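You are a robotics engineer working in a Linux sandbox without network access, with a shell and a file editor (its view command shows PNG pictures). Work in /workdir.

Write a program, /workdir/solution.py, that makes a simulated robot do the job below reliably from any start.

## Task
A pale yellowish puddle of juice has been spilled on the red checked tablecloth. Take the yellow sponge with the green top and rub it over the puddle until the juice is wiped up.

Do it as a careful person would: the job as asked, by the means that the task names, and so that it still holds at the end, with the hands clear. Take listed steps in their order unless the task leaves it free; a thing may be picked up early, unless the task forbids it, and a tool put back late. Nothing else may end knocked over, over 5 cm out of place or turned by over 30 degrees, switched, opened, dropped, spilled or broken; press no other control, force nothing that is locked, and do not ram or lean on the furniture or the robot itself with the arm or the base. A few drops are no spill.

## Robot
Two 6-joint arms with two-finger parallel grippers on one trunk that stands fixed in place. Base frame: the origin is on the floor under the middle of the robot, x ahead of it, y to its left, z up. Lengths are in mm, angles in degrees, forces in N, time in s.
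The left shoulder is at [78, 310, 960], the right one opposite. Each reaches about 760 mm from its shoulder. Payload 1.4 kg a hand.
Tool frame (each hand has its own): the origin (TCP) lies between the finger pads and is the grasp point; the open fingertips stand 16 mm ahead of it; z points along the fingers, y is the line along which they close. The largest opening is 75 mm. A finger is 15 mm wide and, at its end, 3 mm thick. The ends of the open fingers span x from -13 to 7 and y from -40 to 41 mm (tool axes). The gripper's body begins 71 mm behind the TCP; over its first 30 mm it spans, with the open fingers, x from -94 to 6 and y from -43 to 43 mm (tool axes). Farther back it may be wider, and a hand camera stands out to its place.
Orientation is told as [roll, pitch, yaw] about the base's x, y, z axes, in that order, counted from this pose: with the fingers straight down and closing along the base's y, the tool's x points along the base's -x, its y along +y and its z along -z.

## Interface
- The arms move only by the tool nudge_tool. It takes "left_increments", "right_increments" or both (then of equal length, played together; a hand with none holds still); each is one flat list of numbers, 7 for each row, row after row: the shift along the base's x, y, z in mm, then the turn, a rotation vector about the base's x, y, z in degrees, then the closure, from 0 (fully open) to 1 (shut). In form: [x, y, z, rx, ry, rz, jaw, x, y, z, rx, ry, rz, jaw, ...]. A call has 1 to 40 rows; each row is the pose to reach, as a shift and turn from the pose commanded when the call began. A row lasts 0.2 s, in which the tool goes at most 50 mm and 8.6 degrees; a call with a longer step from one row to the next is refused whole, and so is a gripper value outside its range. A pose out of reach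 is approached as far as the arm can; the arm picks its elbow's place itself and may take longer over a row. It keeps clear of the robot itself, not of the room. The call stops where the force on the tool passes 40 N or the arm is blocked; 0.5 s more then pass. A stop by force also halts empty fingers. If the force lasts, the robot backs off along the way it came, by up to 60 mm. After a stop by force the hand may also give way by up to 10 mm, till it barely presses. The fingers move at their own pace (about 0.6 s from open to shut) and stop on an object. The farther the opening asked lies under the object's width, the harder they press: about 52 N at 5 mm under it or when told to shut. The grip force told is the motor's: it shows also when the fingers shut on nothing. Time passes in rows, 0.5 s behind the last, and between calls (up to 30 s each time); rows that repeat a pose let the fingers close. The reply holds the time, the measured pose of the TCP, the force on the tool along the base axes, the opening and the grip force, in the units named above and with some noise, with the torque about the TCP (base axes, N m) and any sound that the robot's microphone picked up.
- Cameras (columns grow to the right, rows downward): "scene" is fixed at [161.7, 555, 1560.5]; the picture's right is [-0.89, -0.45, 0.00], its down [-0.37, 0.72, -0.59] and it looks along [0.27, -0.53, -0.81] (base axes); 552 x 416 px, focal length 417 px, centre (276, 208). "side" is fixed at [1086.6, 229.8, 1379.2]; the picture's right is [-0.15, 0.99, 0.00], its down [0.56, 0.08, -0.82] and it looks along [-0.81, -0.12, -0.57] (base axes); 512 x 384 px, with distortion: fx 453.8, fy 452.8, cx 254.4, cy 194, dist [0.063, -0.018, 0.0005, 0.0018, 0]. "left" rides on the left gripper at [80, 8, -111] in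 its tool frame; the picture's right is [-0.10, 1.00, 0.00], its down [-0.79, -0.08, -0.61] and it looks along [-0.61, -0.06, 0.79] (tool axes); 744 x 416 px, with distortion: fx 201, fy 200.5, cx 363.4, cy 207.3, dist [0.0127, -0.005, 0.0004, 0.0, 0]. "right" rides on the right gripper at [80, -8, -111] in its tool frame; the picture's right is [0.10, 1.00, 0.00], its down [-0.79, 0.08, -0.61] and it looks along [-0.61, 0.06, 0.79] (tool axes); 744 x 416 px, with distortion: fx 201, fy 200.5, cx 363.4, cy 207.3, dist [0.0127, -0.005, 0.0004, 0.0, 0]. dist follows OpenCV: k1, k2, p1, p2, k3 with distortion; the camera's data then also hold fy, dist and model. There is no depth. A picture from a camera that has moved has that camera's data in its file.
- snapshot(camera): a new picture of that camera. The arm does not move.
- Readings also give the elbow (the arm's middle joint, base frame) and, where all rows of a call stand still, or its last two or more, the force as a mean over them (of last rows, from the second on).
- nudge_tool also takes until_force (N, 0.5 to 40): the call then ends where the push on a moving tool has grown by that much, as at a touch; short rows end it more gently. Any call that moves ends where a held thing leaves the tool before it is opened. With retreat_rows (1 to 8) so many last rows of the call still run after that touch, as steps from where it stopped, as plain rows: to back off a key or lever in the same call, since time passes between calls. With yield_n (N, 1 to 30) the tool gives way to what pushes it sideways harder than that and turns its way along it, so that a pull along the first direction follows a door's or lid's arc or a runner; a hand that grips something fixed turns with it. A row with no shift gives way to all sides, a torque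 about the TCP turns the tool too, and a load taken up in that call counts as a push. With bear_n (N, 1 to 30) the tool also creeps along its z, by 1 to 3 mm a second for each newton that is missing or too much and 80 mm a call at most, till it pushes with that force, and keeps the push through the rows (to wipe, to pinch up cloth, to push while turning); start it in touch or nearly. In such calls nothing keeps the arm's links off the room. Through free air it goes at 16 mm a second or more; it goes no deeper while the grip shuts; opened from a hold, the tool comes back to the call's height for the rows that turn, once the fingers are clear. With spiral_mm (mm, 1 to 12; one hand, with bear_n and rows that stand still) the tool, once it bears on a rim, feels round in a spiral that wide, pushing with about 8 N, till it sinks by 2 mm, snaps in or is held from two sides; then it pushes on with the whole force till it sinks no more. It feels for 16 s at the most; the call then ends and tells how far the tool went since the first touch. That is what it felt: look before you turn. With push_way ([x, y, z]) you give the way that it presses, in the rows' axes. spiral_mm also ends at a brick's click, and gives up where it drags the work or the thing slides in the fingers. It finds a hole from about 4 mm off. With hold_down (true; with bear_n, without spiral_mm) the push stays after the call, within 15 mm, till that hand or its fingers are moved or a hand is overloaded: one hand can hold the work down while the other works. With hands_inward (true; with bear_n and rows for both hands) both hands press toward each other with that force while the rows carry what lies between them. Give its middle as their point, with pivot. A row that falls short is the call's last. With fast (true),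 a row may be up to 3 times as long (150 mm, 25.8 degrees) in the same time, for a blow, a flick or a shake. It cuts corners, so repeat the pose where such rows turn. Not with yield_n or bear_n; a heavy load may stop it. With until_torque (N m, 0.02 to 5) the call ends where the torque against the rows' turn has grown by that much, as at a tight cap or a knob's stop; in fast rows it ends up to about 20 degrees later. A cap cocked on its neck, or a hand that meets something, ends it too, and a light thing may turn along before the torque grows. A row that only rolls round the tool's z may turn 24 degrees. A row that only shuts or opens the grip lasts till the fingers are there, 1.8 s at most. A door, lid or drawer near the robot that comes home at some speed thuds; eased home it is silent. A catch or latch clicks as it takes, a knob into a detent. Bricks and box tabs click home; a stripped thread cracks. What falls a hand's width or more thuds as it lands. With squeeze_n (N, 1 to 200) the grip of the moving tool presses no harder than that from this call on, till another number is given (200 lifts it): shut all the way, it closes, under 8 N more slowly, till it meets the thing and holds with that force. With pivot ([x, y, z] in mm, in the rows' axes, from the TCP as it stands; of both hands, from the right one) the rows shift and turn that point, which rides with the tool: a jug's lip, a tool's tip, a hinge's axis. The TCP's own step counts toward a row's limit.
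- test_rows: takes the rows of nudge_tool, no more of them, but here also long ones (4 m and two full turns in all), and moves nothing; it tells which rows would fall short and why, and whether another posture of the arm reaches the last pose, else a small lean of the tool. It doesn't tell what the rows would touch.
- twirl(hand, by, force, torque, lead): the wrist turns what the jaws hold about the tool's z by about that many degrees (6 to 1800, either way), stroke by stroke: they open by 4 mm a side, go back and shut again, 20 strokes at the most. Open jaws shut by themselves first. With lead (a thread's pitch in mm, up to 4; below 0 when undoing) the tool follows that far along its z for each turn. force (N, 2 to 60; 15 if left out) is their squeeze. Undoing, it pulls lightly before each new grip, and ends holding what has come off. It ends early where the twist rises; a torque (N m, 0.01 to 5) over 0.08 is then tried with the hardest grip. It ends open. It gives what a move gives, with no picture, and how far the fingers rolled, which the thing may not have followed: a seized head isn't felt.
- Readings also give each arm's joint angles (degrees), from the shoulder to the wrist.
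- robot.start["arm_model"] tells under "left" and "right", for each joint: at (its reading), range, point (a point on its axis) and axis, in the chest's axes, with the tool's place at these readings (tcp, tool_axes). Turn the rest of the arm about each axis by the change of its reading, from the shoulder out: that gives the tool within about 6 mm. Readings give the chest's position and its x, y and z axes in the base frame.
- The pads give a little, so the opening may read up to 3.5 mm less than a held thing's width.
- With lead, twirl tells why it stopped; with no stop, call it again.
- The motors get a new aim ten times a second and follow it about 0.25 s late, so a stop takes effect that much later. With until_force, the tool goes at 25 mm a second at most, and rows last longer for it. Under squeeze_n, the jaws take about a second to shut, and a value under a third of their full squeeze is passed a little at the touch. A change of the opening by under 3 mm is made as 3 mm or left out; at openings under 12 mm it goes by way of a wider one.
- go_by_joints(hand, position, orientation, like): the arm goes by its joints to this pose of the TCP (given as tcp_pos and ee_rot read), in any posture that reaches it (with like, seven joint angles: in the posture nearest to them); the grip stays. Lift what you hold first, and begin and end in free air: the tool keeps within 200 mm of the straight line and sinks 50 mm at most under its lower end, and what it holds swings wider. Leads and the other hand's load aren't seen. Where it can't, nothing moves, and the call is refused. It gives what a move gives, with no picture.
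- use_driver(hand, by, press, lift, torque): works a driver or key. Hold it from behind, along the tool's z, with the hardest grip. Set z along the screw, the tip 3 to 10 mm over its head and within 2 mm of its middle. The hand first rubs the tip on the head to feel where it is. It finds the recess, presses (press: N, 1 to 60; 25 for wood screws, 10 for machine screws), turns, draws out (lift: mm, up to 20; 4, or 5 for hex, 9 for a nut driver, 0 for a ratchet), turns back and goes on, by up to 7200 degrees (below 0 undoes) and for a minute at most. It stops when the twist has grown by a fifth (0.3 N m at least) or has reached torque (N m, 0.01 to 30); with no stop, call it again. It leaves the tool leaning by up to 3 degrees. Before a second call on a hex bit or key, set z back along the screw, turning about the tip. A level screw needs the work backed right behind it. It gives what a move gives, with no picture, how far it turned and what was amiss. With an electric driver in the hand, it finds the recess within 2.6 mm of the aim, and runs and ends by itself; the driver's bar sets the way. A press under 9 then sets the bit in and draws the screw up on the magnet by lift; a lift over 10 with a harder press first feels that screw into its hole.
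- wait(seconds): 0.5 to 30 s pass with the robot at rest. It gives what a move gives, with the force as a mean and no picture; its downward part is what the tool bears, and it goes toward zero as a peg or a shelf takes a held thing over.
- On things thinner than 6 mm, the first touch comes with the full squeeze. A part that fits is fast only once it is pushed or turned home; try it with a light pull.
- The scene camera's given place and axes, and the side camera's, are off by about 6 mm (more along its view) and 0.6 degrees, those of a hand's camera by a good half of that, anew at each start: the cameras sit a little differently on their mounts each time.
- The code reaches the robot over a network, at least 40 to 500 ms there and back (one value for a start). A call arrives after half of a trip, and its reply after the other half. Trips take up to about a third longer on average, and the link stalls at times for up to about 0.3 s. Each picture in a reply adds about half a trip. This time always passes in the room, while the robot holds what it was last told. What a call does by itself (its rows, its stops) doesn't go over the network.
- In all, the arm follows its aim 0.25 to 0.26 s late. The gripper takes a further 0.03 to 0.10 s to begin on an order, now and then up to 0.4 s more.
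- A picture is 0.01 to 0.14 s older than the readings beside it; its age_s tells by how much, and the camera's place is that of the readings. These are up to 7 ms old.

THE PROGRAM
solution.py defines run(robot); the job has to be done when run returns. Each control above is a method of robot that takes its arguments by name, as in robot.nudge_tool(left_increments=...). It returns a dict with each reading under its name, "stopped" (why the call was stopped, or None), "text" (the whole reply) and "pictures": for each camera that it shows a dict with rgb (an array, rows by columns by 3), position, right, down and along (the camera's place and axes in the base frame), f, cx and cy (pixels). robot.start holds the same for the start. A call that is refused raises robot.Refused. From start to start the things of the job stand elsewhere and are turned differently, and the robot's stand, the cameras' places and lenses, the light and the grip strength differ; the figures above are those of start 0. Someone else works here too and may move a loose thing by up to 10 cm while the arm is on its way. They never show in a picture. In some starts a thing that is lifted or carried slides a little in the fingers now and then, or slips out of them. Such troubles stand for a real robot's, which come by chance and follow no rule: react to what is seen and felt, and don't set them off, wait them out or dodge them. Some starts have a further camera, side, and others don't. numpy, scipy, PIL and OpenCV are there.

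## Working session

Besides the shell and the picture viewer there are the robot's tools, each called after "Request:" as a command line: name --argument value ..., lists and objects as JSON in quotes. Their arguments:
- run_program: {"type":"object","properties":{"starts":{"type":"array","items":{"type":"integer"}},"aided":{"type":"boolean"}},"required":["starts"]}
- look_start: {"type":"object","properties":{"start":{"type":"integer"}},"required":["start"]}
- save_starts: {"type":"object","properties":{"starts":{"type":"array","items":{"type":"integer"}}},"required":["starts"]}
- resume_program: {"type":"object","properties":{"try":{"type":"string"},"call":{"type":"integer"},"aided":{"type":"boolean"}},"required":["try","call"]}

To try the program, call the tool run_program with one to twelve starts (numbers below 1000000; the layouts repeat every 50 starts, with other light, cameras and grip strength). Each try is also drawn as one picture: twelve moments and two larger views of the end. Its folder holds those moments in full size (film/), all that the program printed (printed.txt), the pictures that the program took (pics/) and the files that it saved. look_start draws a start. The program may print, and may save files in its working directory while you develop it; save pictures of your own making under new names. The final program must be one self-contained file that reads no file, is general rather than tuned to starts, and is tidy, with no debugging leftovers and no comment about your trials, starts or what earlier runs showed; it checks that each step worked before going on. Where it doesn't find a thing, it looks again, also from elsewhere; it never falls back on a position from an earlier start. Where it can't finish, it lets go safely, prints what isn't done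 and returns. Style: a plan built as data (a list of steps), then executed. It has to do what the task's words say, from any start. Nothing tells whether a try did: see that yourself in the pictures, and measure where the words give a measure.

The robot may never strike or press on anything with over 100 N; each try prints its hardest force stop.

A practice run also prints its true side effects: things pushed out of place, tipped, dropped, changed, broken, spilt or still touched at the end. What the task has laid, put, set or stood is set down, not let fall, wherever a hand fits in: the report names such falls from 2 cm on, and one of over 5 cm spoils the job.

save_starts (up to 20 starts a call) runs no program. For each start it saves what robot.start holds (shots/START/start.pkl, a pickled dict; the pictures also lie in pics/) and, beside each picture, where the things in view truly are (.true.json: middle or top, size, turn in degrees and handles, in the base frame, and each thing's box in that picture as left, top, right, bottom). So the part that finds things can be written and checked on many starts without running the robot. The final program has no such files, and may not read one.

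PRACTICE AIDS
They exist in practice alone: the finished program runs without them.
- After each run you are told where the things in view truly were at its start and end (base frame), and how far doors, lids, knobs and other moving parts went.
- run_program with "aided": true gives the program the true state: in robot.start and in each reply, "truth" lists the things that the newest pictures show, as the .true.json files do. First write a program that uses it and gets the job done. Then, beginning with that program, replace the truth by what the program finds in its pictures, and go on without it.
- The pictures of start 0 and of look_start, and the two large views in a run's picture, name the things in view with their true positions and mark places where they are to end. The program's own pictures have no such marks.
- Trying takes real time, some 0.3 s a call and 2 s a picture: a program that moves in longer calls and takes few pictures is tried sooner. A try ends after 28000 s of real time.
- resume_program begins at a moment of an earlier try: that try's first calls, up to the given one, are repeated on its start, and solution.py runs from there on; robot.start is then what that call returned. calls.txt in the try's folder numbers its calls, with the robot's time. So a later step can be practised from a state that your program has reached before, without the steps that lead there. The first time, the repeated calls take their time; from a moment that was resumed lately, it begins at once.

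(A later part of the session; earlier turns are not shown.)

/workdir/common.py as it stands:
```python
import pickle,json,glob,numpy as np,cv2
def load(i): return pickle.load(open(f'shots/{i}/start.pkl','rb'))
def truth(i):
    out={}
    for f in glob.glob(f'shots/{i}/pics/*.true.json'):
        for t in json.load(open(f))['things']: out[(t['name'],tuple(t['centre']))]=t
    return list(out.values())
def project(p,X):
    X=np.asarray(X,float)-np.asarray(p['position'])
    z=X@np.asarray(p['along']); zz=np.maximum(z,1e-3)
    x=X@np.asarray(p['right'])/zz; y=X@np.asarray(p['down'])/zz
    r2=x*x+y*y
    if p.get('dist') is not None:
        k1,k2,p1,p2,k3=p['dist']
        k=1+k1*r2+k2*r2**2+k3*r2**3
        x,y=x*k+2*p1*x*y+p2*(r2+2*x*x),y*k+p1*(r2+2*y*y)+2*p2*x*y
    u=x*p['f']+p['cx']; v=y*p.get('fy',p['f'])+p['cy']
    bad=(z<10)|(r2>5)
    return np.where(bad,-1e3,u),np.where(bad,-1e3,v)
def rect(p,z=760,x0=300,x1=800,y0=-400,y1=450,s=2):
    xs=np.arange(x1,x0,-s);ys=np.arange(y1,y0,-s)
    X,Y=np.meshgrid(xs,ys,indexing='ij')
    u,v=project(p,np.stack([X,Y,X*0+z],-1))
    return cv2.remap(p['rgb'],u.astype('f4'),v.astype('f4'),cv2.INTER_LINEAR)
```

View /workdir/m.png

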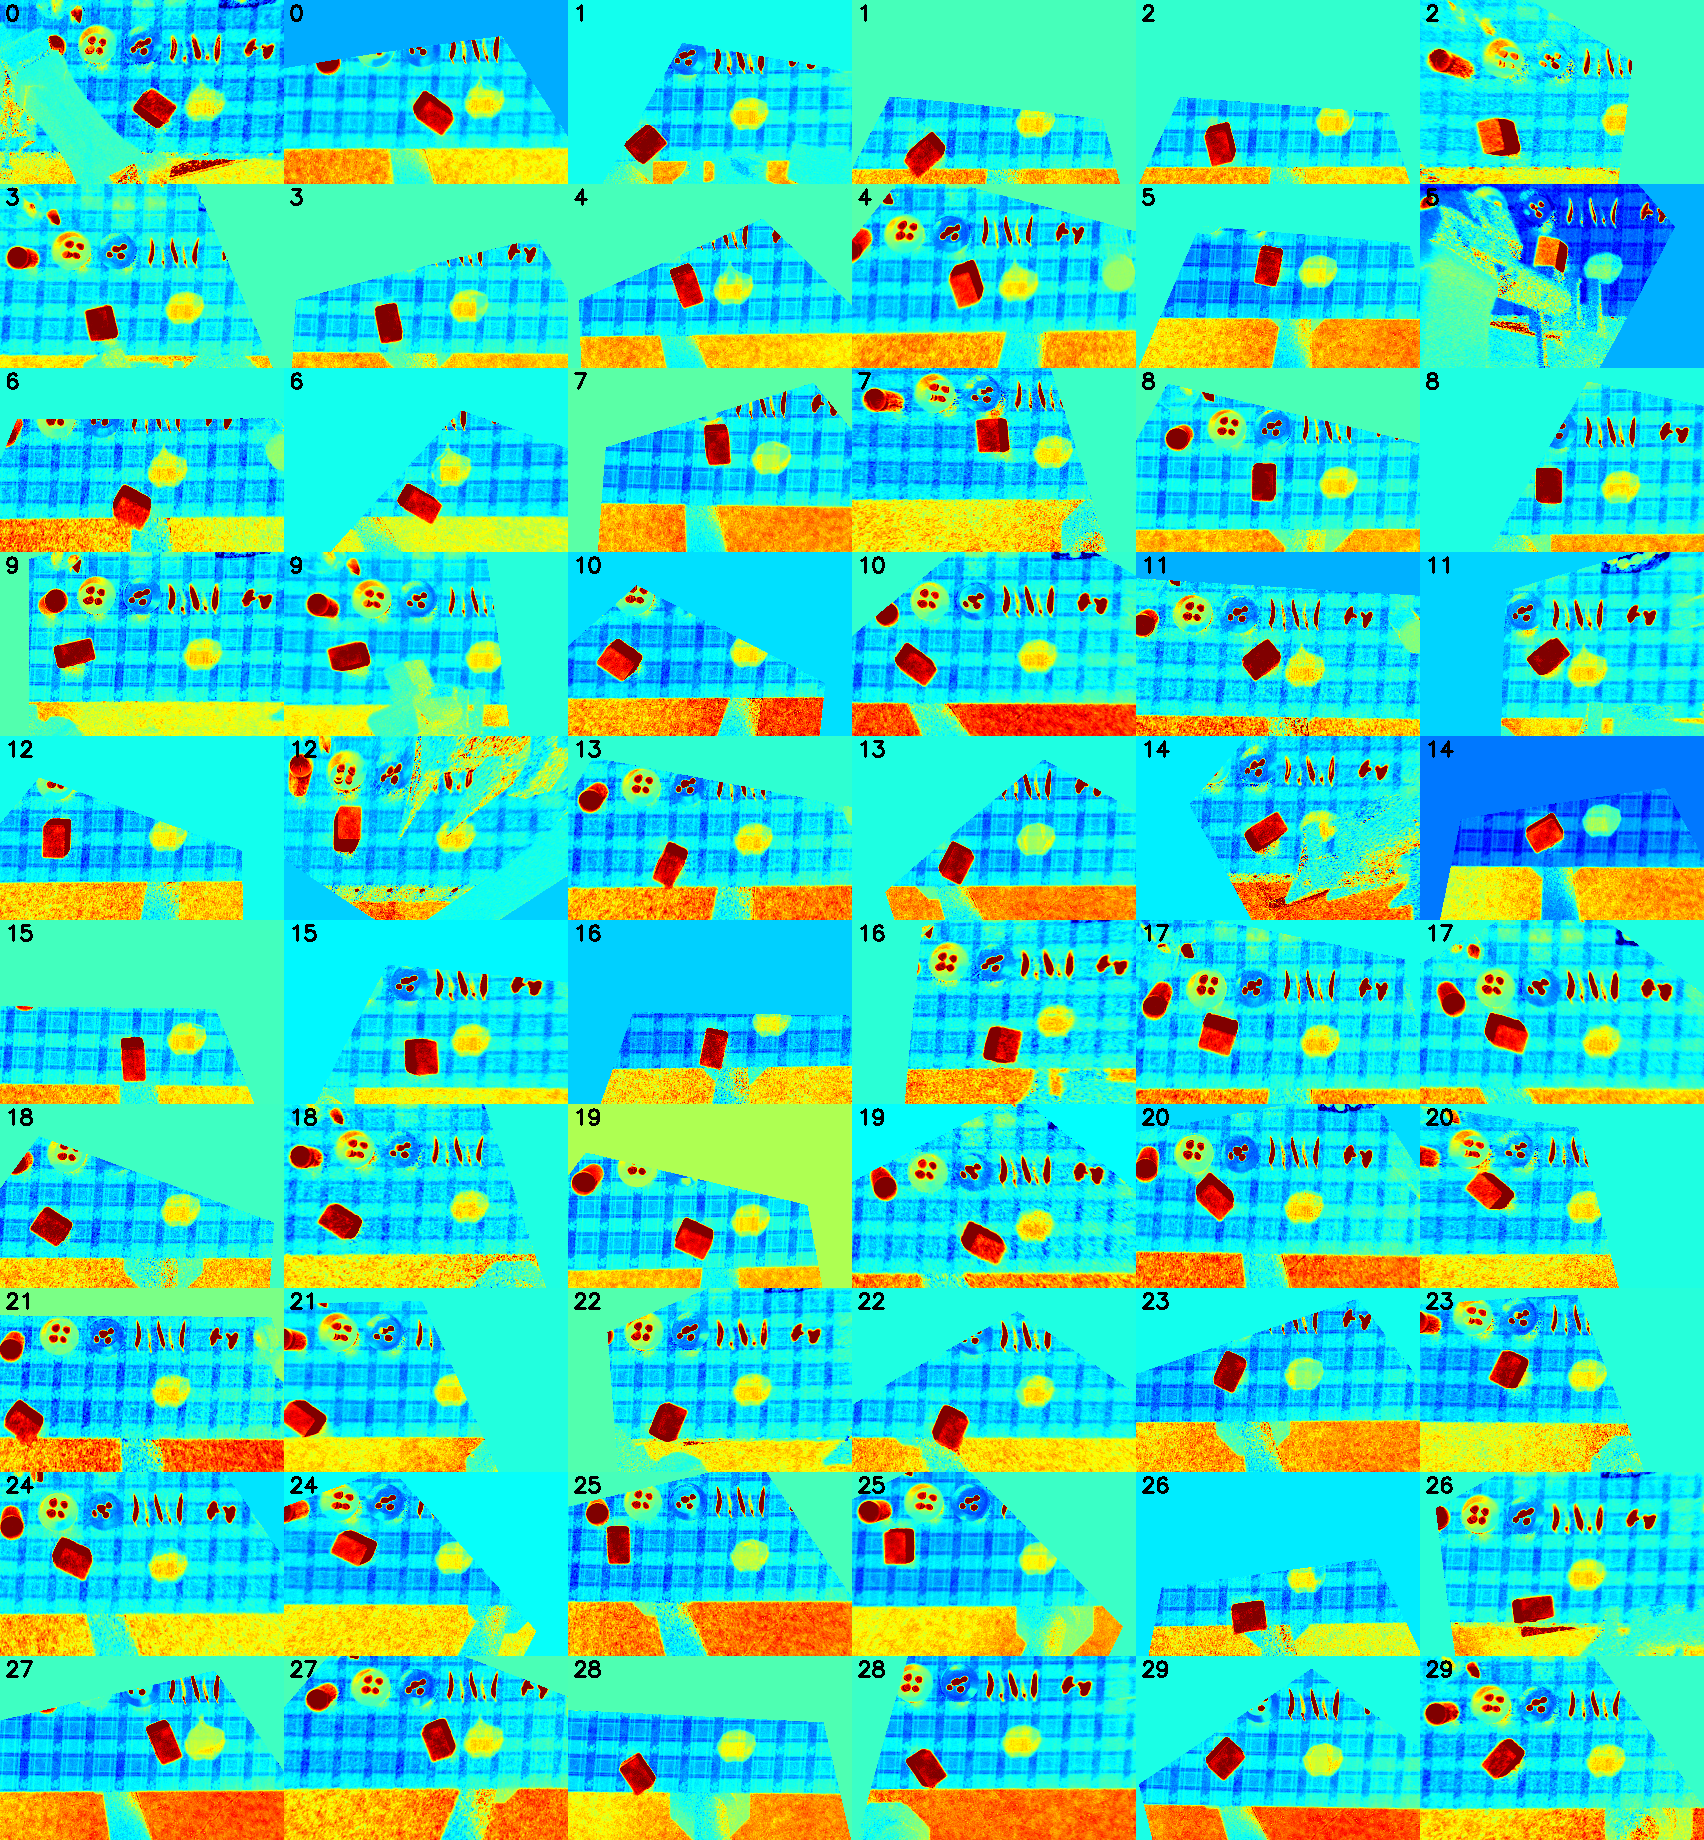

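```bash
cd /workdir; cat > kin.py <<'E'
import numpy as np
from scipy.spatial.transform import Rotation as Rot
from scipy.optimize import least_squares
R0=np.diag([-1.,1,-1])
def rotm(v): return Rot.from_rotvec(v,degrees=True).as_matrix()
class Arm:
    def __init__(s,start,hand):
        m=start['arm_model'][hand]; k=[i for i,a in enumerate(m['axis']) if np.linalg.norm(a)>.5]
        C=np.array(start['chest axes']).T; c=np.array(start['chest position'])
        s.at=np.array(m['at'])[k]; s.rng=np.array(m['range'])[k]
        s.pt=np.array(m['point'])[k]@C.T+c; s.ax=np.array(m['axis'])[k]@C.T
        s.ax/=np.linalg.norm(s.ax,axis=1)[:,None]
        s.tcp=C@m['tcp']+c; s.R=C@np.array(m['tool_axes']).T
    def fk(s,q):
        R=np.eye(3);t=np.zeros(3);A=[];P=[]
        for d,p,a in zip(q-s.at,s.pt,s.ax):
            A.append(R@a);P.append(R@p+t)
            r=rotm(a*d); t=t+R@(p-r@p); R=R@r
        return R@s.tcp+t,R@s.R,np.array(A),np.array(P)
    def ik(s,p,R,q=None):
        q=s.at.copy() if q is None else q.copy()
        for _ in range(60):
            x,r,A,P=s.fk(q)
            e=np.r_[p-x,200*Rot.from_matrix(R@r.T).as_rotvec()]
            if np.abs(e).max()<.3: break
            J=np.vstack([np.cross(A,x-P).T,200*A.T])
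            dq=np.degrees(J.T@np.linalg.solve(J@J.T+50*np.eye(6),e))
            q=np.clip(q+dq*min(1,20/np.abs(dq).max()),s.rng[:,0],s.rng[:,1])
        return q,np.linalg.norm(e)
E
cat > k1.py <<'E'
from common import *; from kin import *
s=load(0); A={h:Arm(s,h) for h in('left','right')}
a=A['right']
for q3 in (2,10,15,20,25,30,40,60):
    q=a.at.copy(); q[2]=q3; _,_,_,P=a.fk(q); print(q3,np.linalg.norm(P[3]-P[1]))
for i in range(30):
    sp=[t for t in truth(i) if t['name']=='sponge'][0]; c=np.array(sp['corners'])[:,:2]
    e=[c[1]-c[0],c[2]-c[1]]; e=max(e,key=np.linalg.norm); yaw=np.degrees(np.arctan2(e[1],e[0]))
    p=np.array(sp['centre']); o=''
    for h,b in(('left',(60,300)),('right',(60,-300))):
        d=p[:2]-b; rad=np.degrees(np.arctan2(d[1],d[0])); rel=(yaw-rad+90)%180-90
        o+=f' | {h} dist {np.linalg.norm(d):.0f} rel {rel:.0f}'
    ch=[t['centre'] for t in truth(i) if t['name']=='candle']
    print(i,p[:2],round((yaw+90)%180-90),o,ch[:1])
E
python3 k1.py
```

```text
2 513.4983073366096
10 515.9348028655603
15 516.1821027361628
20 515.4473384795957
25 513.731910981907
30 511.03909089067645
40 502.74366416040255
60 474.7734044166934
0 [524.  10.] 55  | left dist 547 rel 87 | right dist 558 rel 21 [[690.0, 315.0, 782.0]]
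1 [409. 221.] -49  | left dist 358 rel -36 | right dist 627 rel 75 [[640.0, 365.0, 782.0]]
2 [435. 190.] 13  | left dist 391 rel 29 | right dist 617 rel -40 [[640.0, 315.0, 782.0]]
3 [448. 139.] 12  | left dist 420 rel 34 | right dist 586 rel -37 [[640.0, 365.0, 782.0]]
4 [565.  98.] 18  | left dist 544 rel 40 | right dist 643 rel -20 [[690.0, 415.0, 782.0]]
5 [619.  44.] -10  | left dist 615 rel 15 | right dist 656 rel -41 []
6 [453.  57.] 61  | left dist 462 rel -88 | right dist 531 rel 18 []
7 [642.  13.] 4  | left dist 649 rel 31 | right dist 661 rel -24 []
8 [502.  71.] -1  | left dist 498 rel 26 | right dist 577 rel -41 []
9 [544. 246.] -77  | left dist 487 rel -70 | right dist 730 rel 55 []
10 [529. 271.] 55  | left dist 470 rel 58 | right dist 739 rel 4 []
11 [531.  77.] -51  | left dist 521 rel -26 | right dist 603 rel 90 []
12 [547. 277.] -1  | left dist 488 rel 1 | right dist 755 rel -51 []
13 [483. 146.] -27  | left dist 450 rel -7 | right dist 615 rel -74 [[690.0, 365.0, 782.0]]
14 [565.  71.] -59  | left dist 554 rel -35 | right dist 627 rel 85 []
15 [447.  61.] 3  | left dist 455 rel 34 | right dist 529 rel -40 []
16 [471.  23.] -13  | left dist 496 rel 21 | right dist 523 rel -51 []
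17 [532. 196.] 74  | left dist 483 rel 86 | right dist 685 rel 27 [[640.0, 365.0, 782.0]]
18 [501. 273.] 57  | left dist 442 rel 61 | right dist 723 rel 5 []
19 [457.  66.] 63  | left dist 461 rel -86 | right dist 540 rel 21 [[640.0, 365.0, 782.0]]
20 [589. 217.] 48  | left dist 535 rel 57 | right dist 740 rel 3 []
21 [461. 384.] 55  | left dist 410 rel 43 | right dist 793 rel -5 []
22 [445. 164.] -24  | left dist 408 rel -5 | right dist 603 rel -75 []
23 [608. 171.] -27  | left dist 563 rel -13 | right dist 723 rel -67 []
24 [629. 237.] 65  | left dist 572 rel 71 | right dist 782 rel 21 []
25 [635. 302.] 1  | left dist 575 rel 0 | right dist 832 rel -46 []
26 [436. 122.] -83  | left dist 416 rel -58 | right dist 565 rel 49 []
27 [608. -22.] 21  | left dist 636 rel 52 | right dist 614 rel -5 []
28 [515. 243.] 34  | left dist 459 rel 41 | right dist 708 rel -16 []
29 [554. 194.] -42  | left dist 505 rel -30 | right dist 699 rel -87 [[690.0, 365.0, 782.0]]
```

```bash
cd /workdir; cat > lib0.py <<'E'
import pickle
def rpy(e): return Rot.from_euler('xyz',e,degrees=True).as_matrix()@R0
def rv(R): return Rot.from_matrix(R).as_rotvec(degrees=True)
def tool(yaw,tilt,roll=0): return rotm([0,0,yaw])@rotm([0,-tilt,0])@rotm([roll,0,0])@R0
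class Bot:
    def __init__(s,robot): s.r=robot; s.last=robot.start; s.jaw={'left':0,'right':0}; s.n=0
    def pose(s,h): return np.array(s.last[h+'_tcp_pos']),rpy(s.last[h+'_ee_rot'])
    def show(s,h,tag=''):
        l=s.last
        print(tag,'t',l['clock'],h,l[h+'_tcp_pos'],l[h+'_ee_rot'],'F',l[h+'_wrist_force'],'w',l[h+'_grip_width'],l[h+'_grip_force'],l[h+'_joint angles'],l['stopped'])
    def rel(s,h,ways,step=25,ang=6,hold=0,**kw):
        rows=[];a=np.zeros(3);b=np.zeros(3)
        for d,r in ways:
            d=np.array(d,float);r=np.array(r,float)
            n=max(1,int(np.ceil(max(np.linalg.norm(d-a)/step,np.linalg.norm(r-b)/ang))))
            for k in range(1,n+1): rows.append([*(a+(d-a)*k/n),*(b+(r-b)*k/n),s.jaw[h]])
            a,b=d,r
        rows+=[rows[-1]]*hold
        s.last=s.r.nudge_tool(**{h+'_increments':[float(x) for r in rows for x in r]},**kw)
        s.show(h,'rel')
    def go(s,h,p,R,n=2,**kw):
        for _ in range(n):
            x,r=s.pose(h); s.rel(h,[(np.array(p)-x,rv(R@r.T))],**kw)
    def snap(s,*cams,tag=''):
        for c in cams:
            if c not in s.r.start['pictures']: continue
            o=s.r.snapshot(camera=c); s.n+=1
            pickle.dump(o,open(f'snap_{s.n:02d}_{c}_{tag}.pkl','wb'))
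E
cat > e1.py <<'E'
def run(robot):
    b=Bot(robot); h='right'
    sp=[t for t in robot.start['truth'] if t['name']=='sponge'][0] if isinstance(robot.start['truth'],list) else None
    print(sp)
    c=np.array(sp['centre']); R=tool(54.5,25)
    b.go(h,c+[0,0,120],R); print(b.last['text']); print(list(b.last), list(b.last['pictures']))
    b.snap('right','scene','side',tag='hi')
    b.go(h,c+[0,0,45],R)
    b.snap('right','scene','side',tag='lo')
E
cat kin.py lib0.py e1.py > solution.py
```

```text
(no output)
```

Request:
run_program --starts '[0]' --aided true

```text
start 0: the program ran to its end; ended at 7 s after 10 calls; force stops 0; side effects: sponge was laid on the spill, not wiped over it; picture: runs/003_start0/film.png
truly, at the start (base frame, mm): sponge middle [524.0, 10.0, 776.0]; chilli middle [708.0, -185.0, 763.0], turned -89.0 degrees; turmeric root middle [709.0, -284.0, 768.0], turned -90.0 degrees; turmeric root middle [698.0, -331.0, 768.0], turned -90.0 degrees; chilli middle [709.0, -151.0, 764.0], turned -90.0 degrees; chilli middle [709.0, -123.0, 763.0], turned -95.0 degrees; white lid middle [705.0, -435.0, 875.0], turned -90.0 degrees; lemon wedge middle [721.0, 531.0, 770.0], turned -85.0 degrees; candle middle [690.0, 315.0, 782.0], turned -90.0 degrees; chilli middle [708.0, -84.0, 763.0], turned -93.0 degrees; lemon wedge middle [722.0, 577.0, 770.0], turned -98.0 degrees; empty jar middle [705.0, -435.0, 819.0], turned -90.0 degrees; chilli middle [709.0, -53.0, 764.0], turned -90.0 degrees; steel plate middle [740.0, 555.0, 770.0], turned -90.0 degrees; lemon wedge middle [752.0, 531.0, 771.0], turned -88.0 degrees; lemon wedge middle [753.0, 580.0, 771.0], turned -91.0 degrees
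truly, at the end (base frame, mm): sponge middle [524.0, 10.0, 776.0]; turmeric slice middle [697.0, 36.0, 767.0], turned 50.0 degrees; turmeric slice middle [702.0, 70.0, 768.0], turned 120.0 degrees; chilli middle [709.0, -53.0, 764.0], turned -90.0 degrees; blue saucer middle [715.0, 45.0, 769.0], turned -90.0 degrees; turmeric slice middle [719.0, 53.0, 773.0], turned -170.0 degrees; turmeric slice middle [718.0, 50.0, 768.0], turned -90.0 degrees; turmeric slice middle [726.0, 28.0, 769.0], turned -20.0 degrees; chilli middle [708.0, -84.0, 763.0], turned -93.0 degrees; chilli middle [709.0, -123.0, 763.0], turned -95.0 degrees; ginger slice middle [699.0, 169.0, 768.0], turned -20.0 degrees; chilli middle [709.0, -151.0, 764.0], turned -90.0 degrees; ginger slice middle [727.0, 159.0, 767.0], turned 50.0 degrees; white saucer middle [715.0, 180.0, 769.0], turned -90.0 degrees; ginger slice middle [702.0, 198.0, 768.0], turned -90.0 degrees; ginger slice middle [704.0, 197.0, 773.0], turned -170.0 degrees
{'name': 'sponge', 'centre': [524.0, 10.0, 776.0], 'corners': [[574.0, 29.0, 763.0], [526.0, 64.0, 763.0], [474.0, -9.0, 777.0], [522.0, -44.0, 763.0]], 'top_z': 792.0}
rel t 3.1 right [525.8, 7.9, 901.3] [-0.2, -25.6, 54.1] F [9.2, 4.0, 2.8] w 75.0 0.1 [32.3, 60.8, 0.0, 31.8, 63.3, 81.0, -19.8] None
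rel t 3.9 right [523.7, 9.7, 895.6] [0.1, -24.9, 54.5] F [2.1, 1.1, 3.0] w 75.0 0.1 [32.6, 62.1, 0.0, 30.3, 64.3, 80.8, -20.1] None
clock: 3.9
left_tcp_pos: [351.8, 484.6, 948.1]
left_ee_rot: [0.7, -0.2, 0.1]
left_wrist_force: [0.6, 0.3, 0.1]
left_moment: [0.0, 0.02, 0.01]
left_grip_width: 75.0
left_grip_force: 0.1
left_joint angles: [-28.6, 24.4, 0.0, 82.0, 73.0, 90.5, -28.5]
left_elbow: [173.0, 361.8, 1200.0]
right_tcp_pos: [523.7, 9.7, 895.6]
right_ee_rot: [0.1, -24.9, 54.5]
right_wrist_force: [2.1, 1.1, 3.0]
right_moment: [-0.03, 0.05, -0.03]
right_grip_width: 75.0
right_grip_force: 0.1
right_joint angles: [32.6, 62.1, 0.0, 30.3, 64.3, 80.8, -20.1]
right_elbow: [274.1, -163.9, 1083.0]
right joints allow a turn about the tool's z of: [140.0, -100.0]
chest position: [-0.1, -0.0, 959.8]
chest axes: [[1.0, 0.0, 0.0], [0.0, 1.0, 0.0], [0.0, 0.0, 1.0]]
['stopped', 'text', 'clock', 'left_tcp_pos', 'left_ee_rot', 'left_wrist_force', 'left_moment', 'left_grip_width', 'left_grip_force', 'left_joint angles', 'left_elbow', 'right_tcp_pos', 'right_ee_rot', 'right_wrist_force', 'right_moment', 'right_grip_width', 'right_grip_force', 'right_joint angles', 'right_elbow', "right joints allow a turn about the tool's z of", 'chest position', 'chest axes', 'truth', 'pictures'] []
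rel t 5.5 right [526.3, 11.1, 823.5] [0.0, -25.1, 54.5] F [0.7, -0.2, 1.9] w 75.0 0.1 [32.5, 61.4, 0.0, 48.2, 47.0, 80.8, -20.1] None
rel t 6.4 right [522.0, 9.3, 814.2] [0.3, -24.4, 54.5] F [4.8, 3.1, 1.1] w 75.0 0.2 [32.6, 61.1, 0.0, 50.7, 45.5, 80.9, -20.1] None
```

```bash
cd /workdir; ls -R runs/003_start0; cat runs/003_start0/calls.txt; cd runs/003_start0/pics; python3 -c "
import cv2,glob,numpy as np
fs=sorted(glob.glob('*right.png')); print(fs)
cv2.imwrite('/workdir/m.png',np.vstack([cv2.resize(cv2.imread(f),None,fx=1.6,fy=1.6) for f in fs[-2:]]))"
```

```text
runs/003_start0:
calls.txt
film
film.png
pics
printed.txt
snap_01_right_hi.pkl
snap_02_scene_hi.pkl
snap_03_side_hi.pkl
snap_04_right_lo.pkl
snap_05_scene_lo.pkl
snap_06_side_lo.pkl
solution.py

runs/003_start0/film:
00_0s.png
01_0s.png
02_4s.png
03_4s.png
04_4s.png
05_4s.png
06_7s.png
07_7s.png
08_7s.png
09_7s.png
10_7s.png
11_7s.png

runs/003_start0/pics:
000_left.json
000_left.png
000_right.json
000_right.png
000_scene.json
000_scene.png
000_side.json
000_side.png
003_right.json
003_right.png
004_scene.json
004_scene.png
005_side.json
005_side.png
008_right.json
008_right.png
009_scene.json
009_scene.png
010_side.json
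010_side.png
1 3.1 s nudge_tool
2 3.9 s nudge_tool
3 4.0 s snapshot
4 4.2 s snapshot
5 4.3 s snapshot
6 5.5 s nudge_tool
7 6.4 s nudge_tool
8 6.5 s snapshot
9 6.6 s snapshot
10 6.7 s snapshot
['000_right.png', '003_right.png', '008_right.png']
```

View /workdir/m.png

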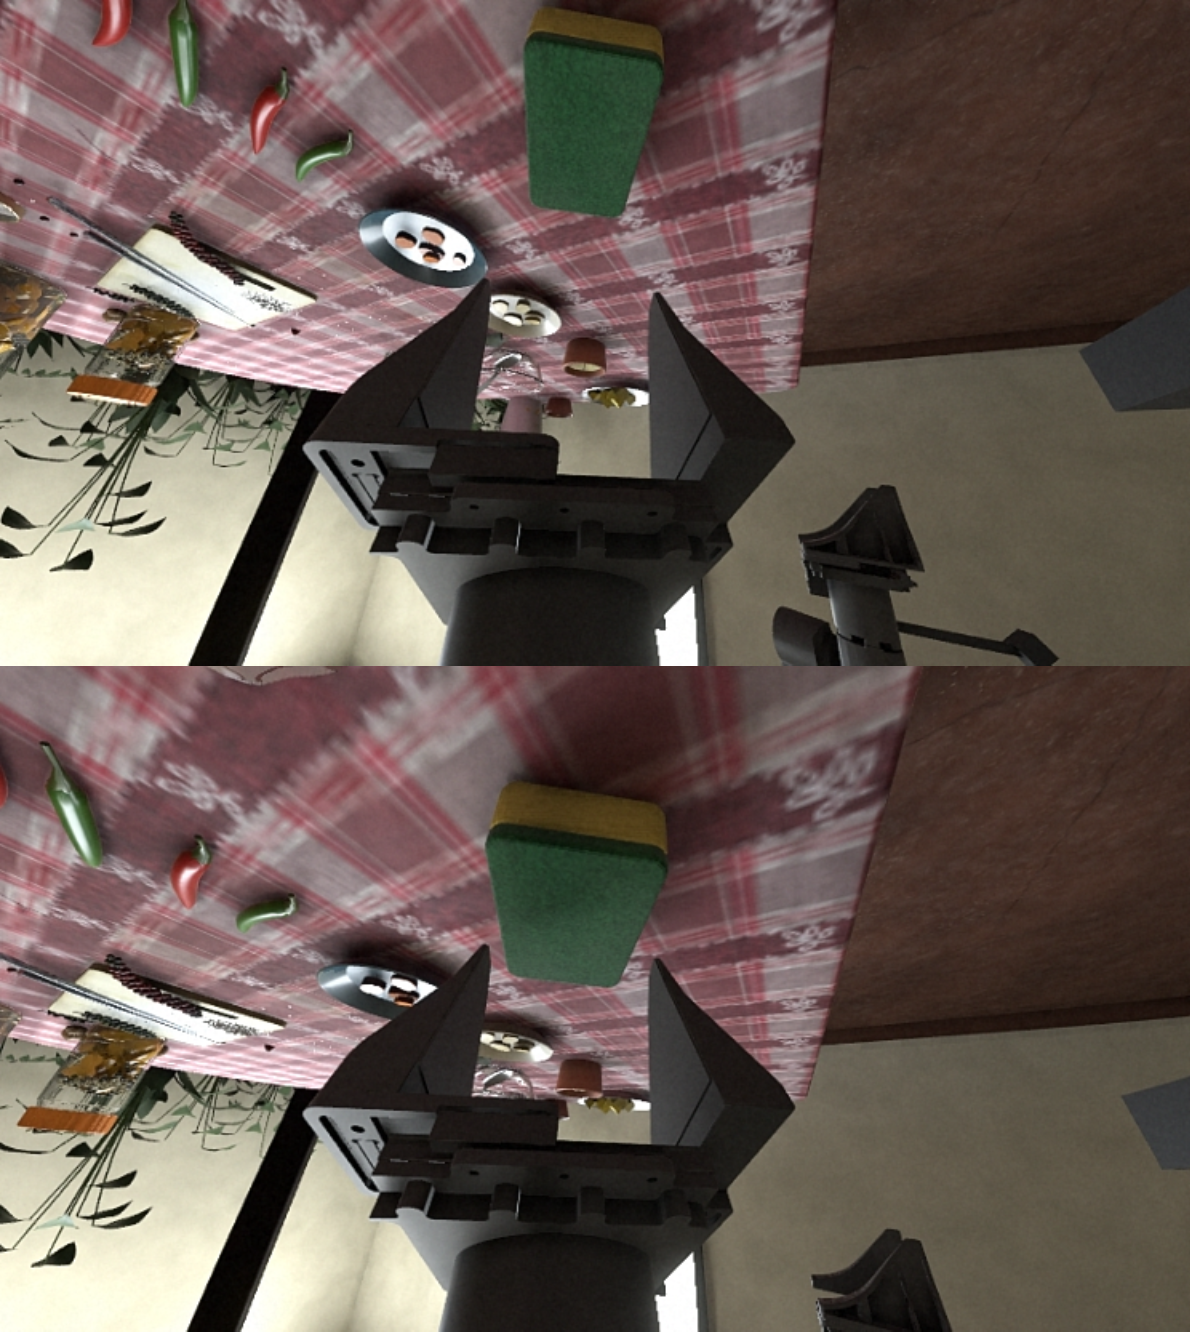

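View /workdir/runs/003_start0/film.png

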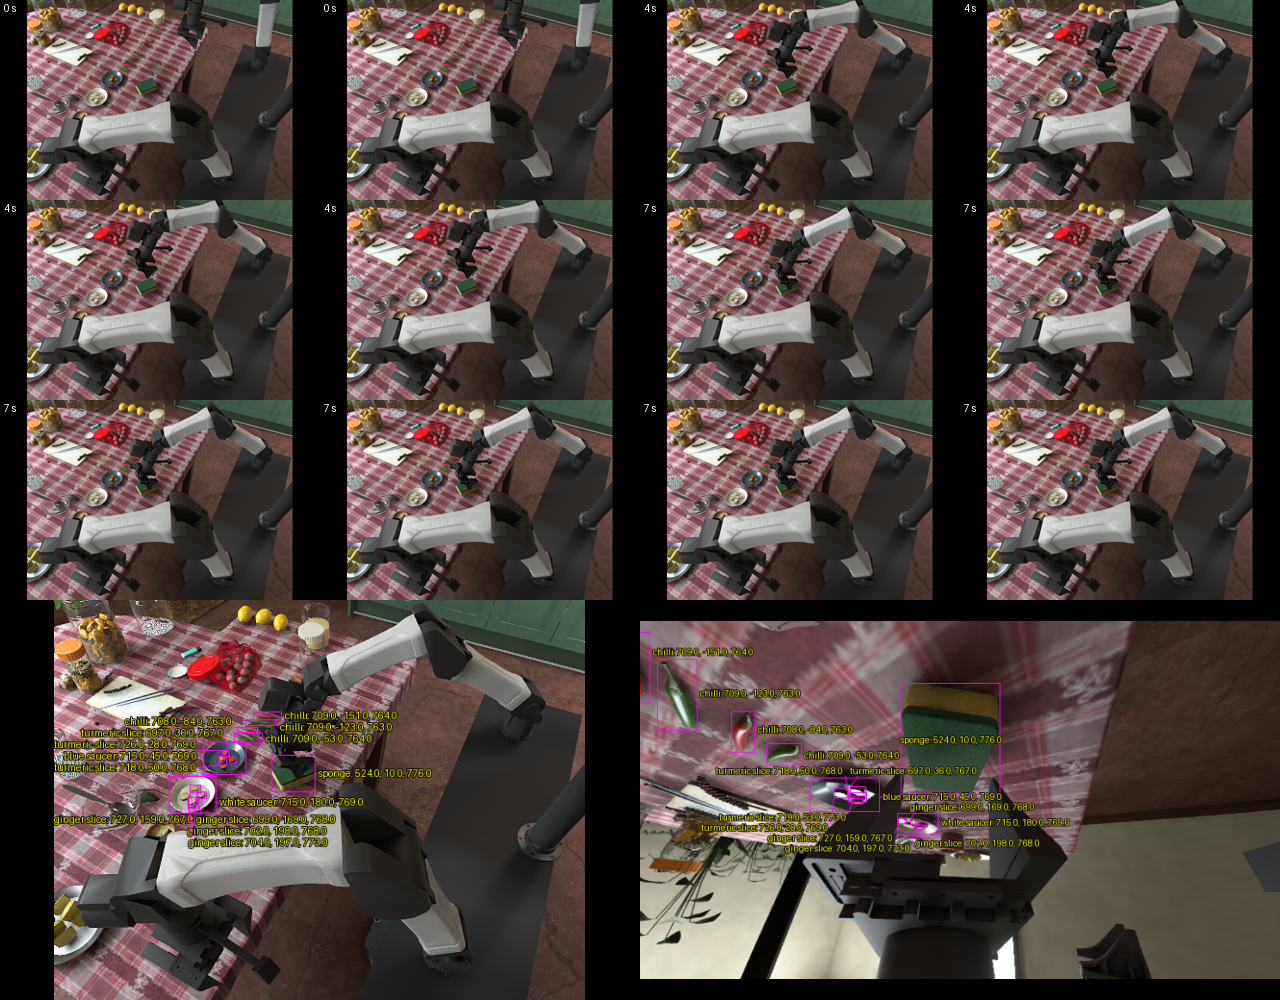

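```bash
cd /workdir; cat > e2.py <<'E'
def run(robot):
    b=Bot(robot); h='right'
    c=np.array([524,10,776.]); R=tool(54.5,25)
    b.go(h,c+[0,0,120],R)
    b.go(h,c+[0,0,45],R)
    b.go(h,c+[0,0,10],R,n=1,step=8)
    b.snap('right','side',tag='at')
    b.jaw[h]=1
    b.rel(h,[([0,0,0],[0,0,0])],hold=6,squeeze_n=15)
    print(b.last['text'])
    b.snap('right','side',tag='grip')
    b.rel(h,[([0,0,60],[0,0,0])])
    b.snap('right','side',tag='lift')
    R=tool(15,25)
    b.go(h,[536,-164,840],R)
    b.snap('right','side',tag='over')
    b.rel(h,[([0,0,-70],[0,0,0])],step=5,until_force=5)
    print(b.last['text'])
    b.snap('right','side',tag='touch')
    b.rel(h,[([0,0,0],[0,0,0])],hold=8,bear_n=6,push_way=[0,0,-1])
    print(b.last['text'])
    b.snap('right','side',tag='bear')
    z=[0,0,0]
    b.rel(h,[([0,40,0],z),([0,-40,0],z),([0,0,0],z)],step=12,bear_n=6,push_way=[0,0,-1])
    print(b.last['text'])
    b.snap('right','side',tag='rub')
    b.rel(h,[([0,0,60],z),([-60,-150,100],z)])
    b.snap('right','side','scene',tag='after')
E
cat kin.py lib0.py e2.py > solution.py
cat > mm.py <<'E'
import sys,glob,cv2,numpy as np
d=sys.argv[1]; pat=sys.argv[2]; n=int(sys.argv[3]); sc=float(sys.argv[4]) if len(sys.argv)>4 else 1
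fs=sorted(f for p in pat.split(',') for f in glob.glob(f'{d}/pics/*{p}.png'))
if len(sys.argv)>5: fs=eval('fs['+sys.argv[5]+']')
ims=[]
for f in fs:
    im=cv2.imread(f); im=cv2.resize(im,None,fx=sc,fy=sc); cv2.putText(im,f.split('/')[-1],(5,15),0,.5,(0,255,255),1); ims.append(im)
H=max(i.shape[0] for i in ims);W=max(i.shape[1] for i in ims)
ims=[np.pad(i,((0,H-i.shape[0]),(0,W-i.shape[1]),(0,0))) for i in ims]
while len(ims)%n: ims.append(ims[0]*0)
cv2.imwrite('/workdir/m.png',np.vstack([np.hstack(ims[k:k+n]) for k in range(0,len(ims),n)]))
E
```

```text
(no output)
```

Request:
run_program --starts '[0]' --aided true

```text
start 0: the program ran to its end; ended at 33 s after 30 calls; force stops 0; side effects: sponge is still touched; picture: runs/004_start0/film.png
truly, at the start (base frame, mm): sponge middle [524.0, 10.0, 776.0]; chilli middle [708.0, -185.0, 763.0], turned -89.0 degrees; turmeric root middle [709.0, -284.0, 768.0], turned -90.0 degrees; turmeric root middle [698.0, -331.0, 768.0], turned -90.0 degrees; chilli middle [709.0, -151.0, 764.0], turned -90.0 degrees; chilli middle [709.0, -123.0, 763.0], turned -95.0 degrees; white lid middle [705.0, -435.0, 875.0], turned -90.0 degrees; lemon wedge middle [721.0, 531.0, 770.0], turned -85.0 degrees; candle middle [690.0, 315.0, 782.0], turned -90.0 degrees; chilli middle [708.0, -84.0, 763.0], turned -93.0 degrees; lemon wedge middle [722.0, 577.0, 770.0], turned -98.0 degrees; empty jar middle [705.0, -435.0, 819.0], turned -90.0 degrees; chilli middle [709.0, -53.0, 764.0], turned -90.0 degrees; steel plate middle [740.0, 555.0, 770.0], turned -90.0 degrees; lemon wedge middle [752.0, 531.0, 771.0], turned -88.0 degrees; lemon wedge middle [753.0, 580.0, 771.0], turned -91.0 degrees
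truly, at the end (base frame, mm): sponge middle [477.0, -326.0, 826.0]; turmeric root middle [698.0, -331.0, 768.0], turned -90.0 degrees; turmeric root middle [709.0, -284.0, 768.0], turned -90.0 degrees; white lid middle [705.0, -435.0, 875.0], turned -90.0 degrees; empty jar middle [705.0, -435.0, 819.0], turned -90.0 degrees; chilli middle [708.0, -185.0, 763.0], turned -89.0 degrees; chilli middle [709.0, -151.0, 764.0], turned -90.0 degrees; chilli middle [709.0, -123.0, 763.0], turned -95.0 degrees; chilli middle [708.0, -84.0, 763.0], turned -93.0 degrees; chilli middle [709.0, -53.0, 764.0], turned -90.0 degrees; measuring jug middle [755.0, -550.0, 818.0], turned -30.0 degrees; garlic bulb middle [856.0, -249.0, 772.0], turned -127.0 degrees; garlic bulb middle [866.0, -215.0, 771.0], turned 35.0 degrees; lemon wedge middle [721.0, 531.0, 770.0], turned -85.0 degrees; candle middle [690.0, 315.0, 782.0], turned -90.0 degrees; lemon wedge middle [722.0, 577.0, 770.0], turned -98.0 degrees
 0.4, -0.9]
right_moment: [-0.02, 0.03, 0.01]
right_grip_width: 5.0
right_grip_force: 13.0
right_joint angles: [16.1, 42.8, 0.0, 85.1, 25.8, 90.3, 1.3]
right_elbow: [251.0, -245.0, 1154.0]
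right joints allow a turn about the tool's z of: [120.0, -120.0]
chest position: [-0.1, -0.0, 959.8]
chest axes: [[1.0, 0.0, 0.0], [0.0, 1.0, 0.0], [0.0, 0.0, 1.0]]
stopped in row 9 (right hand): the force on the tool changed by as much as was asked; the commanded pose now lies on the row's line, as far along as the tool got
rel t 25.5 right [540.6, -157.4, 804.4] [1.0, -27.7, 14.7] F [-7.6, -1.6, 3.5] w 5.0 12.9 [16.3, 43.8, 0.0, 86.5, 22.0, 89.7, 1.4] None
clock: 25.5
left_tcp_pos: [351.8, 484.6, 948.1]
left_ee_rot: [0.7, -0.2, 0.1]
left_wrist_force: [0.3, -0.9, -0.6]
left_mean force: [-0.06, -0.07, -0.01]
left_moment: [0.0, 0.03, -0.02]
left_grip_width: 75.0
left_grip_force: 0.0
left_joint angles: [-28.6, 24.4, 0.0, 82.0, 73.0, 90.5, -28.5]
left_elbow: [173.0, 361.8, 1200.0]
right_tcp_pos: [540.6, -157.4, 804.4]
right_ee_rot: [1.0, -27.7, 14.7]
right_wrist_force: [-7.6, -1.6, 3.5]
right_mean force: [-0.49, 0.45, 3.68]
right_moment: [-0.08, -0.13, 0.03]
right_grip_width: 5.0
right_grip_force: 12.9
right_joint angles: [16.3, 43.8, 0.0, 86.5, 22.0, 89.7, 1.4]
right_elbow: [255.2, -243.2, 1150.0]
right joints allow a turn about the tool's z of: [120.0, -120.0]
chest position: [-0.1, 0.1, 959.8]
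chest axes: [[1.0, 0.0, 0.0], [0.0, 1.0, -0.0001], [0.0, 0.0001, 1.0]]
rel t 29.4 right [546.3, -147.9, 785.8] [3.2, -29.6, 14.4] F [-10.9, -0.5, 9.1] w 4.8 11.9 [16.5, 46.2, 0.0, 87.7, 16.5, 87.8, 1.8] None
clock: 29.4
left_tcp_pos: [351.8, 484.7, 948.1]
left_ee_rot: [0.7, -0.2, 0.1]
left_wrist_force: [0.4, 0.1, -0.2]
left_moment: [-0.05, -0.02, 0.0]
left_grip_width: 75.0
left_grip_force: 0.0
left_joint angles: [-28.6, 24.4, 0.0, 82.0, 73.0, 90.5, -28.5]
left_elbow: [173.0, 361.8, 1200.0]
right_tcp_pos: [546.3, -147.9, 785.8]
right_ee_rot: [3.2, -29.6, 14.4]
right_wrist_force: [-10.9, -0.5, 9.1]
right_moment: [0.07, -0.1, 0.07]
right_grip_width: 4.8
right_grip_force: 11.9
right_joint angles: [16.5, 46.2, 0.0, 87.7, 16.5, 87.8, 1.8]
right_elbow: [262.0, -240.0, 1142.8]
right joints allow a turn about the tool's z of: [120.0, -120.0]
chest position: [-0.3, 0.1, 959.8]
chest axes: [[1.0, 0.0, 0.0002], [0.0, 1.0, -0.0001], [-0.0002, 0.0001, 1.0]]
rel t 32.3 right [480.2, -314.3, 855.2] [-0.4, -26.0, 14.3] F [6.8, -0.3, -1.0] w 5.0 12.5 [-3.2, 24.5, 0.0, 104.9, 25.5, 82.8, -15.8] None
```

```bash
cd /workdir; grep -E '^rel|^stopped|sound|hear' runs/004_start0/printed.txt; python3 mm.py runs/004_start0 right,side 4 0.65 2:
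```

```text
rel t 3.1 right [525.8, 7.9, 901.3] [-0.2, -25.6, 54.1] F [9.2, 4.0, 2.8] w 75.0 0.1 [32.3, 60.8, 0.0, 31.8, 63.3, 81.0, -19.8] None
rel t 3.9 right [523.7, 9.7, 895.6] [0.1, -24.9, 54.5] F [2.1, 1.1, 3.0] w 75.0 0.1 [32.6, 62.1, 0.0, 30.3, 64.3, 80.8, -20.1] None
rel t 5.1 right [525.0, 11.1, 821.2] [0.2, -24.8, 54.5] F [1.4, 1.2, 0.4] w 75.0 0.1 [32.6, 61.6, 0.0, 48.3, 47.0, 80.8, -20.1] None
rel t 5.9 right [523.5, 9.8, 814.5] [0.2, -24.6, 54.5] F [1.9, 1.3, -0.1] w 75.0 0.1 [32.6, 61.4, 0.0, 50.1, 45.6, 80.9, -20.1] None
rel t 7.3 right [525.2, 11.6, 796.3] [-0.3, -25.7, 54.7] F [-0.7, -0.5, 1.1] w 75.0 0.1 [32.7, 61.7, 0.0, 54.1, 40.0, 80.9, -20.0] None
rel t 14.0 right [526.0, 12.4, 795.1] [-0.6, -26.1, 55.0] F [0.3, -0.9, 2.8] w 24.0 9.6 [32.7, 61.6, 0.0, 54.5, 39.3, 81.0, -20.2] None
rel t 16.9 right [520.6, 9.0, 839.8] [0.0, -24.4, 54.7] F [-6.0, -4.6, -0.5] w 5.2 13.7 [32.7, 59.6, 0.0, 47.8, 49.9, 81.1, -20.2] None
rel t 19.2 right [537.1, -160.9, 840.6] [-0.2, -24.6, 15.9] F [7.3, 1.7, 0.2] w 5.0 13.6 [16.3, 42.1, 0.0, 79.8, 33.5, 90.3, 0.4] None
rel t 20.0 right [535.0, -163.4, 840.2] [0.0, -25.1, 14.7] F [7.5, 3.1, -0.8] w 5.0 12.7 [16.1, 41.2, 0.0, 81.6, 32.2, 90.5, 1.2] None
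rel t 22.8 right [536.6, -162.0, 815.7] [0.4, -26.3, 14.6] F [-0.7, 0.4, -0.9] w 5.0 13.0 [16.1, 42.8, 0.0, 85.1, 25.8, 90.3, 1.3] stopped in row 9 (right hand): the force on the tool changed by as much as was asked; the commanded pose now lies on the row's line, as far along as the tool got
stopped in row 9 (right hand): the force on the tool changed by as much as was asked; the commanded pose now lies on the row's line, as far along as the tool got
rel t 25.5 right [540.6, -157.4, 804.4] [1.0, -27.7, 14.7] F [-7.6, -1.6, 3.5] w 5.0 12.9 [16.3, 43.8, 0.0, 86.5, 22.0, 89.7, 1.4] None
rel t 29.4 right [546.3, -147.9, 785.8] [3.2, -29.6, 14.4] F [-10.9, -0.5, 9.1] w 4.8 11.9 [16.5, 46.2, 0.0, 87.7, 16.5, 87.8, 1.8] None
rel t 32.3 right [480.2, -314.3, 855.2] [-0.4, -26.0, 14.3] F [6.8, -0.3, -1.0] w 5.0 12.5 [-3.2, 24.5, 0.0, 104.9, 25.5, 82.8, -15.8] None
```

View /workdir/m.png

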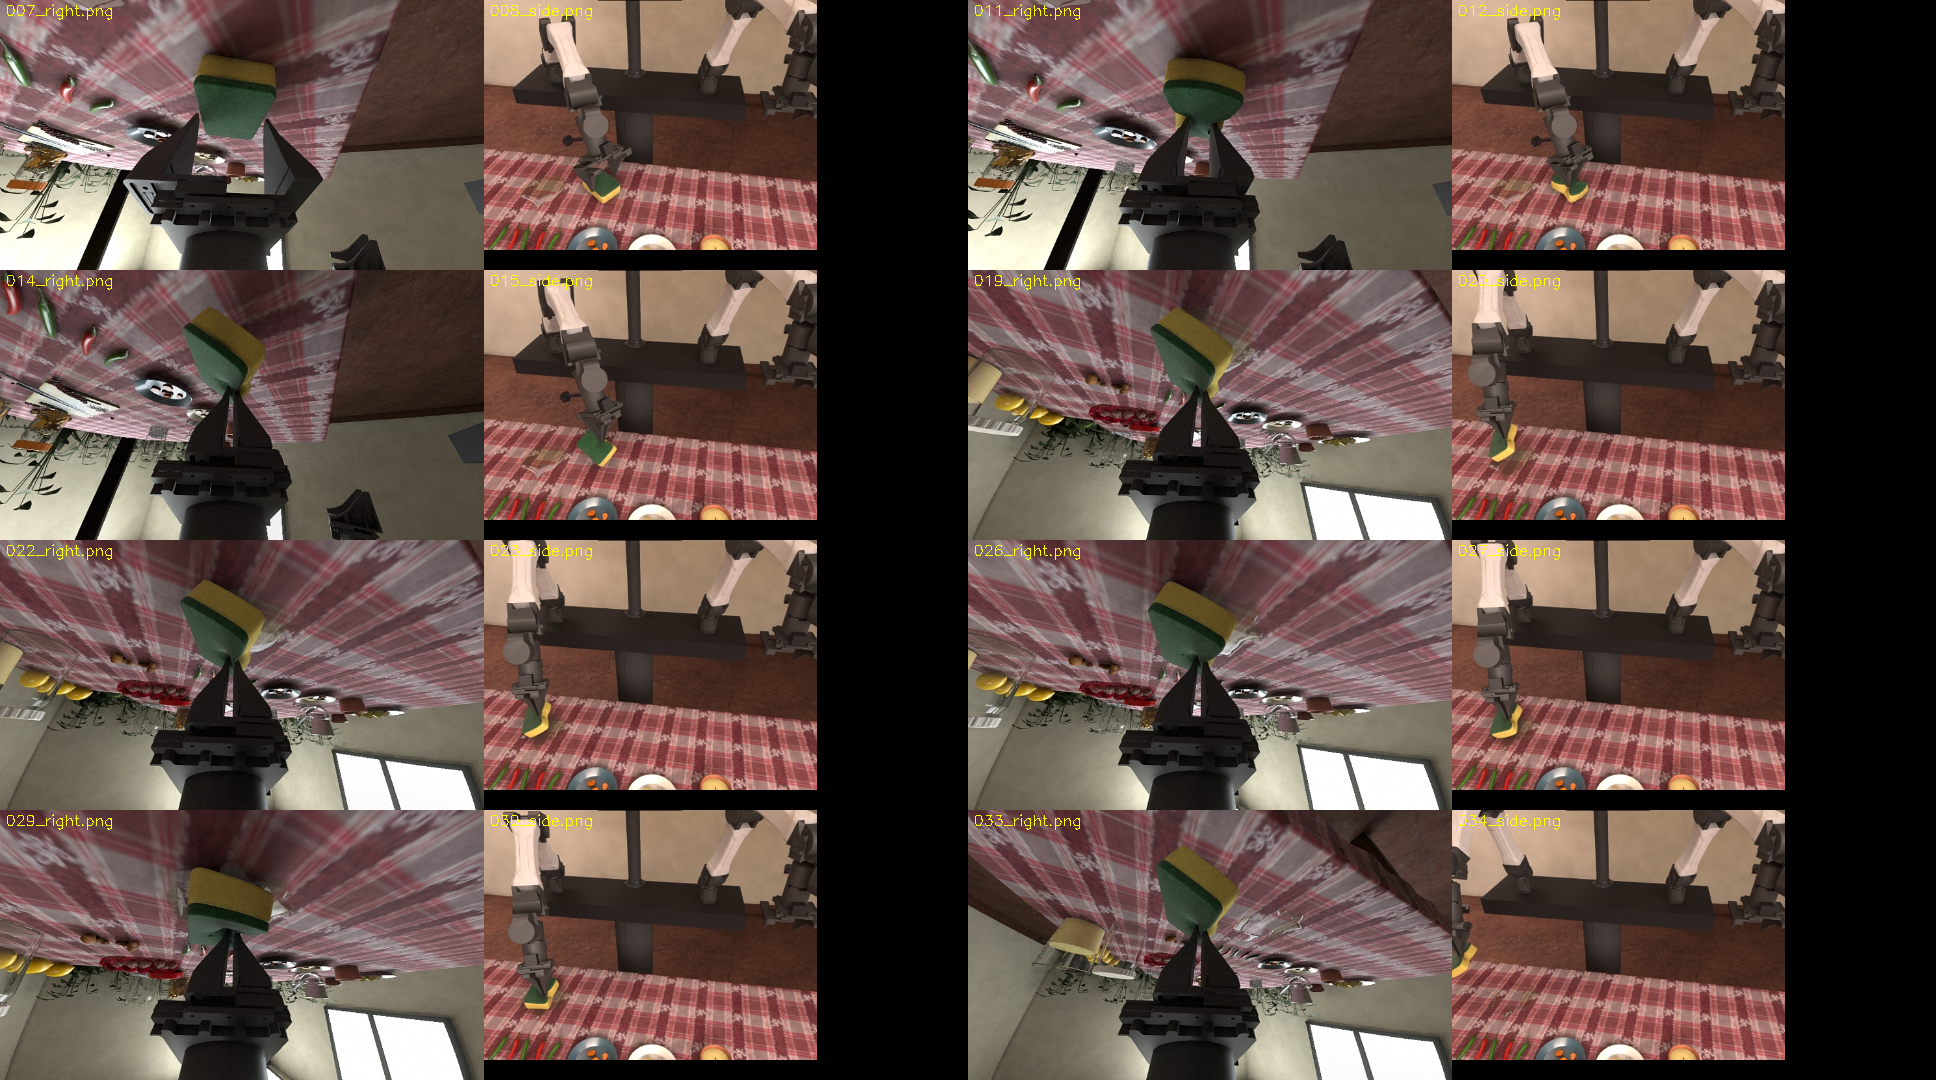

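```bash
cd /workdir; cat > r3.py <<'E'
from common import *
import sys,os
def pic(f):
    p=json.load(open(f[:-4]+'.json')); p['rgb']=cv2.imread(f)[:,:,::-1].copy(); return p
if __name__=='__main__':
    d=sys.argv[1]; cx,cy=float(sys.argv[2]),float(sys.argv[3]); a=[];b=[]
    for n in sys.argv[4:]:
        f=glob.glob(f'{d}/pics/{n}*.png')[0]
        im=rect(pic(f),x0=cx-120,x1=cx+120,y0=cy-120,y1=cy+120,s=.75)
        g=im.astype('f4')+3; y=np.log(g[...,1]/g[...,2]); m=np.median(y[im.sum(2)>0])
        a.append(im[:,:,::-1]); b.append(cv2.applyColorMap(np.clip(100+(y-m)*500,0,255).astype('u1'),cv2.COLORMAP_JET))
    cv2.imwrite('m.png',np.vstack([np.hstack(a),np.hstack(b)]))
E
ls runs/004_start0/pics | tail -8; python3 r3.py runs/004_start0 540 -164 000_scene 000_side 033_right 034_side 035_scene
```

```text
030_side.json
030_side.png
033_right.json
033_right.png
034_side.json
034_side.png
035_scene.json
035_scene.png
```

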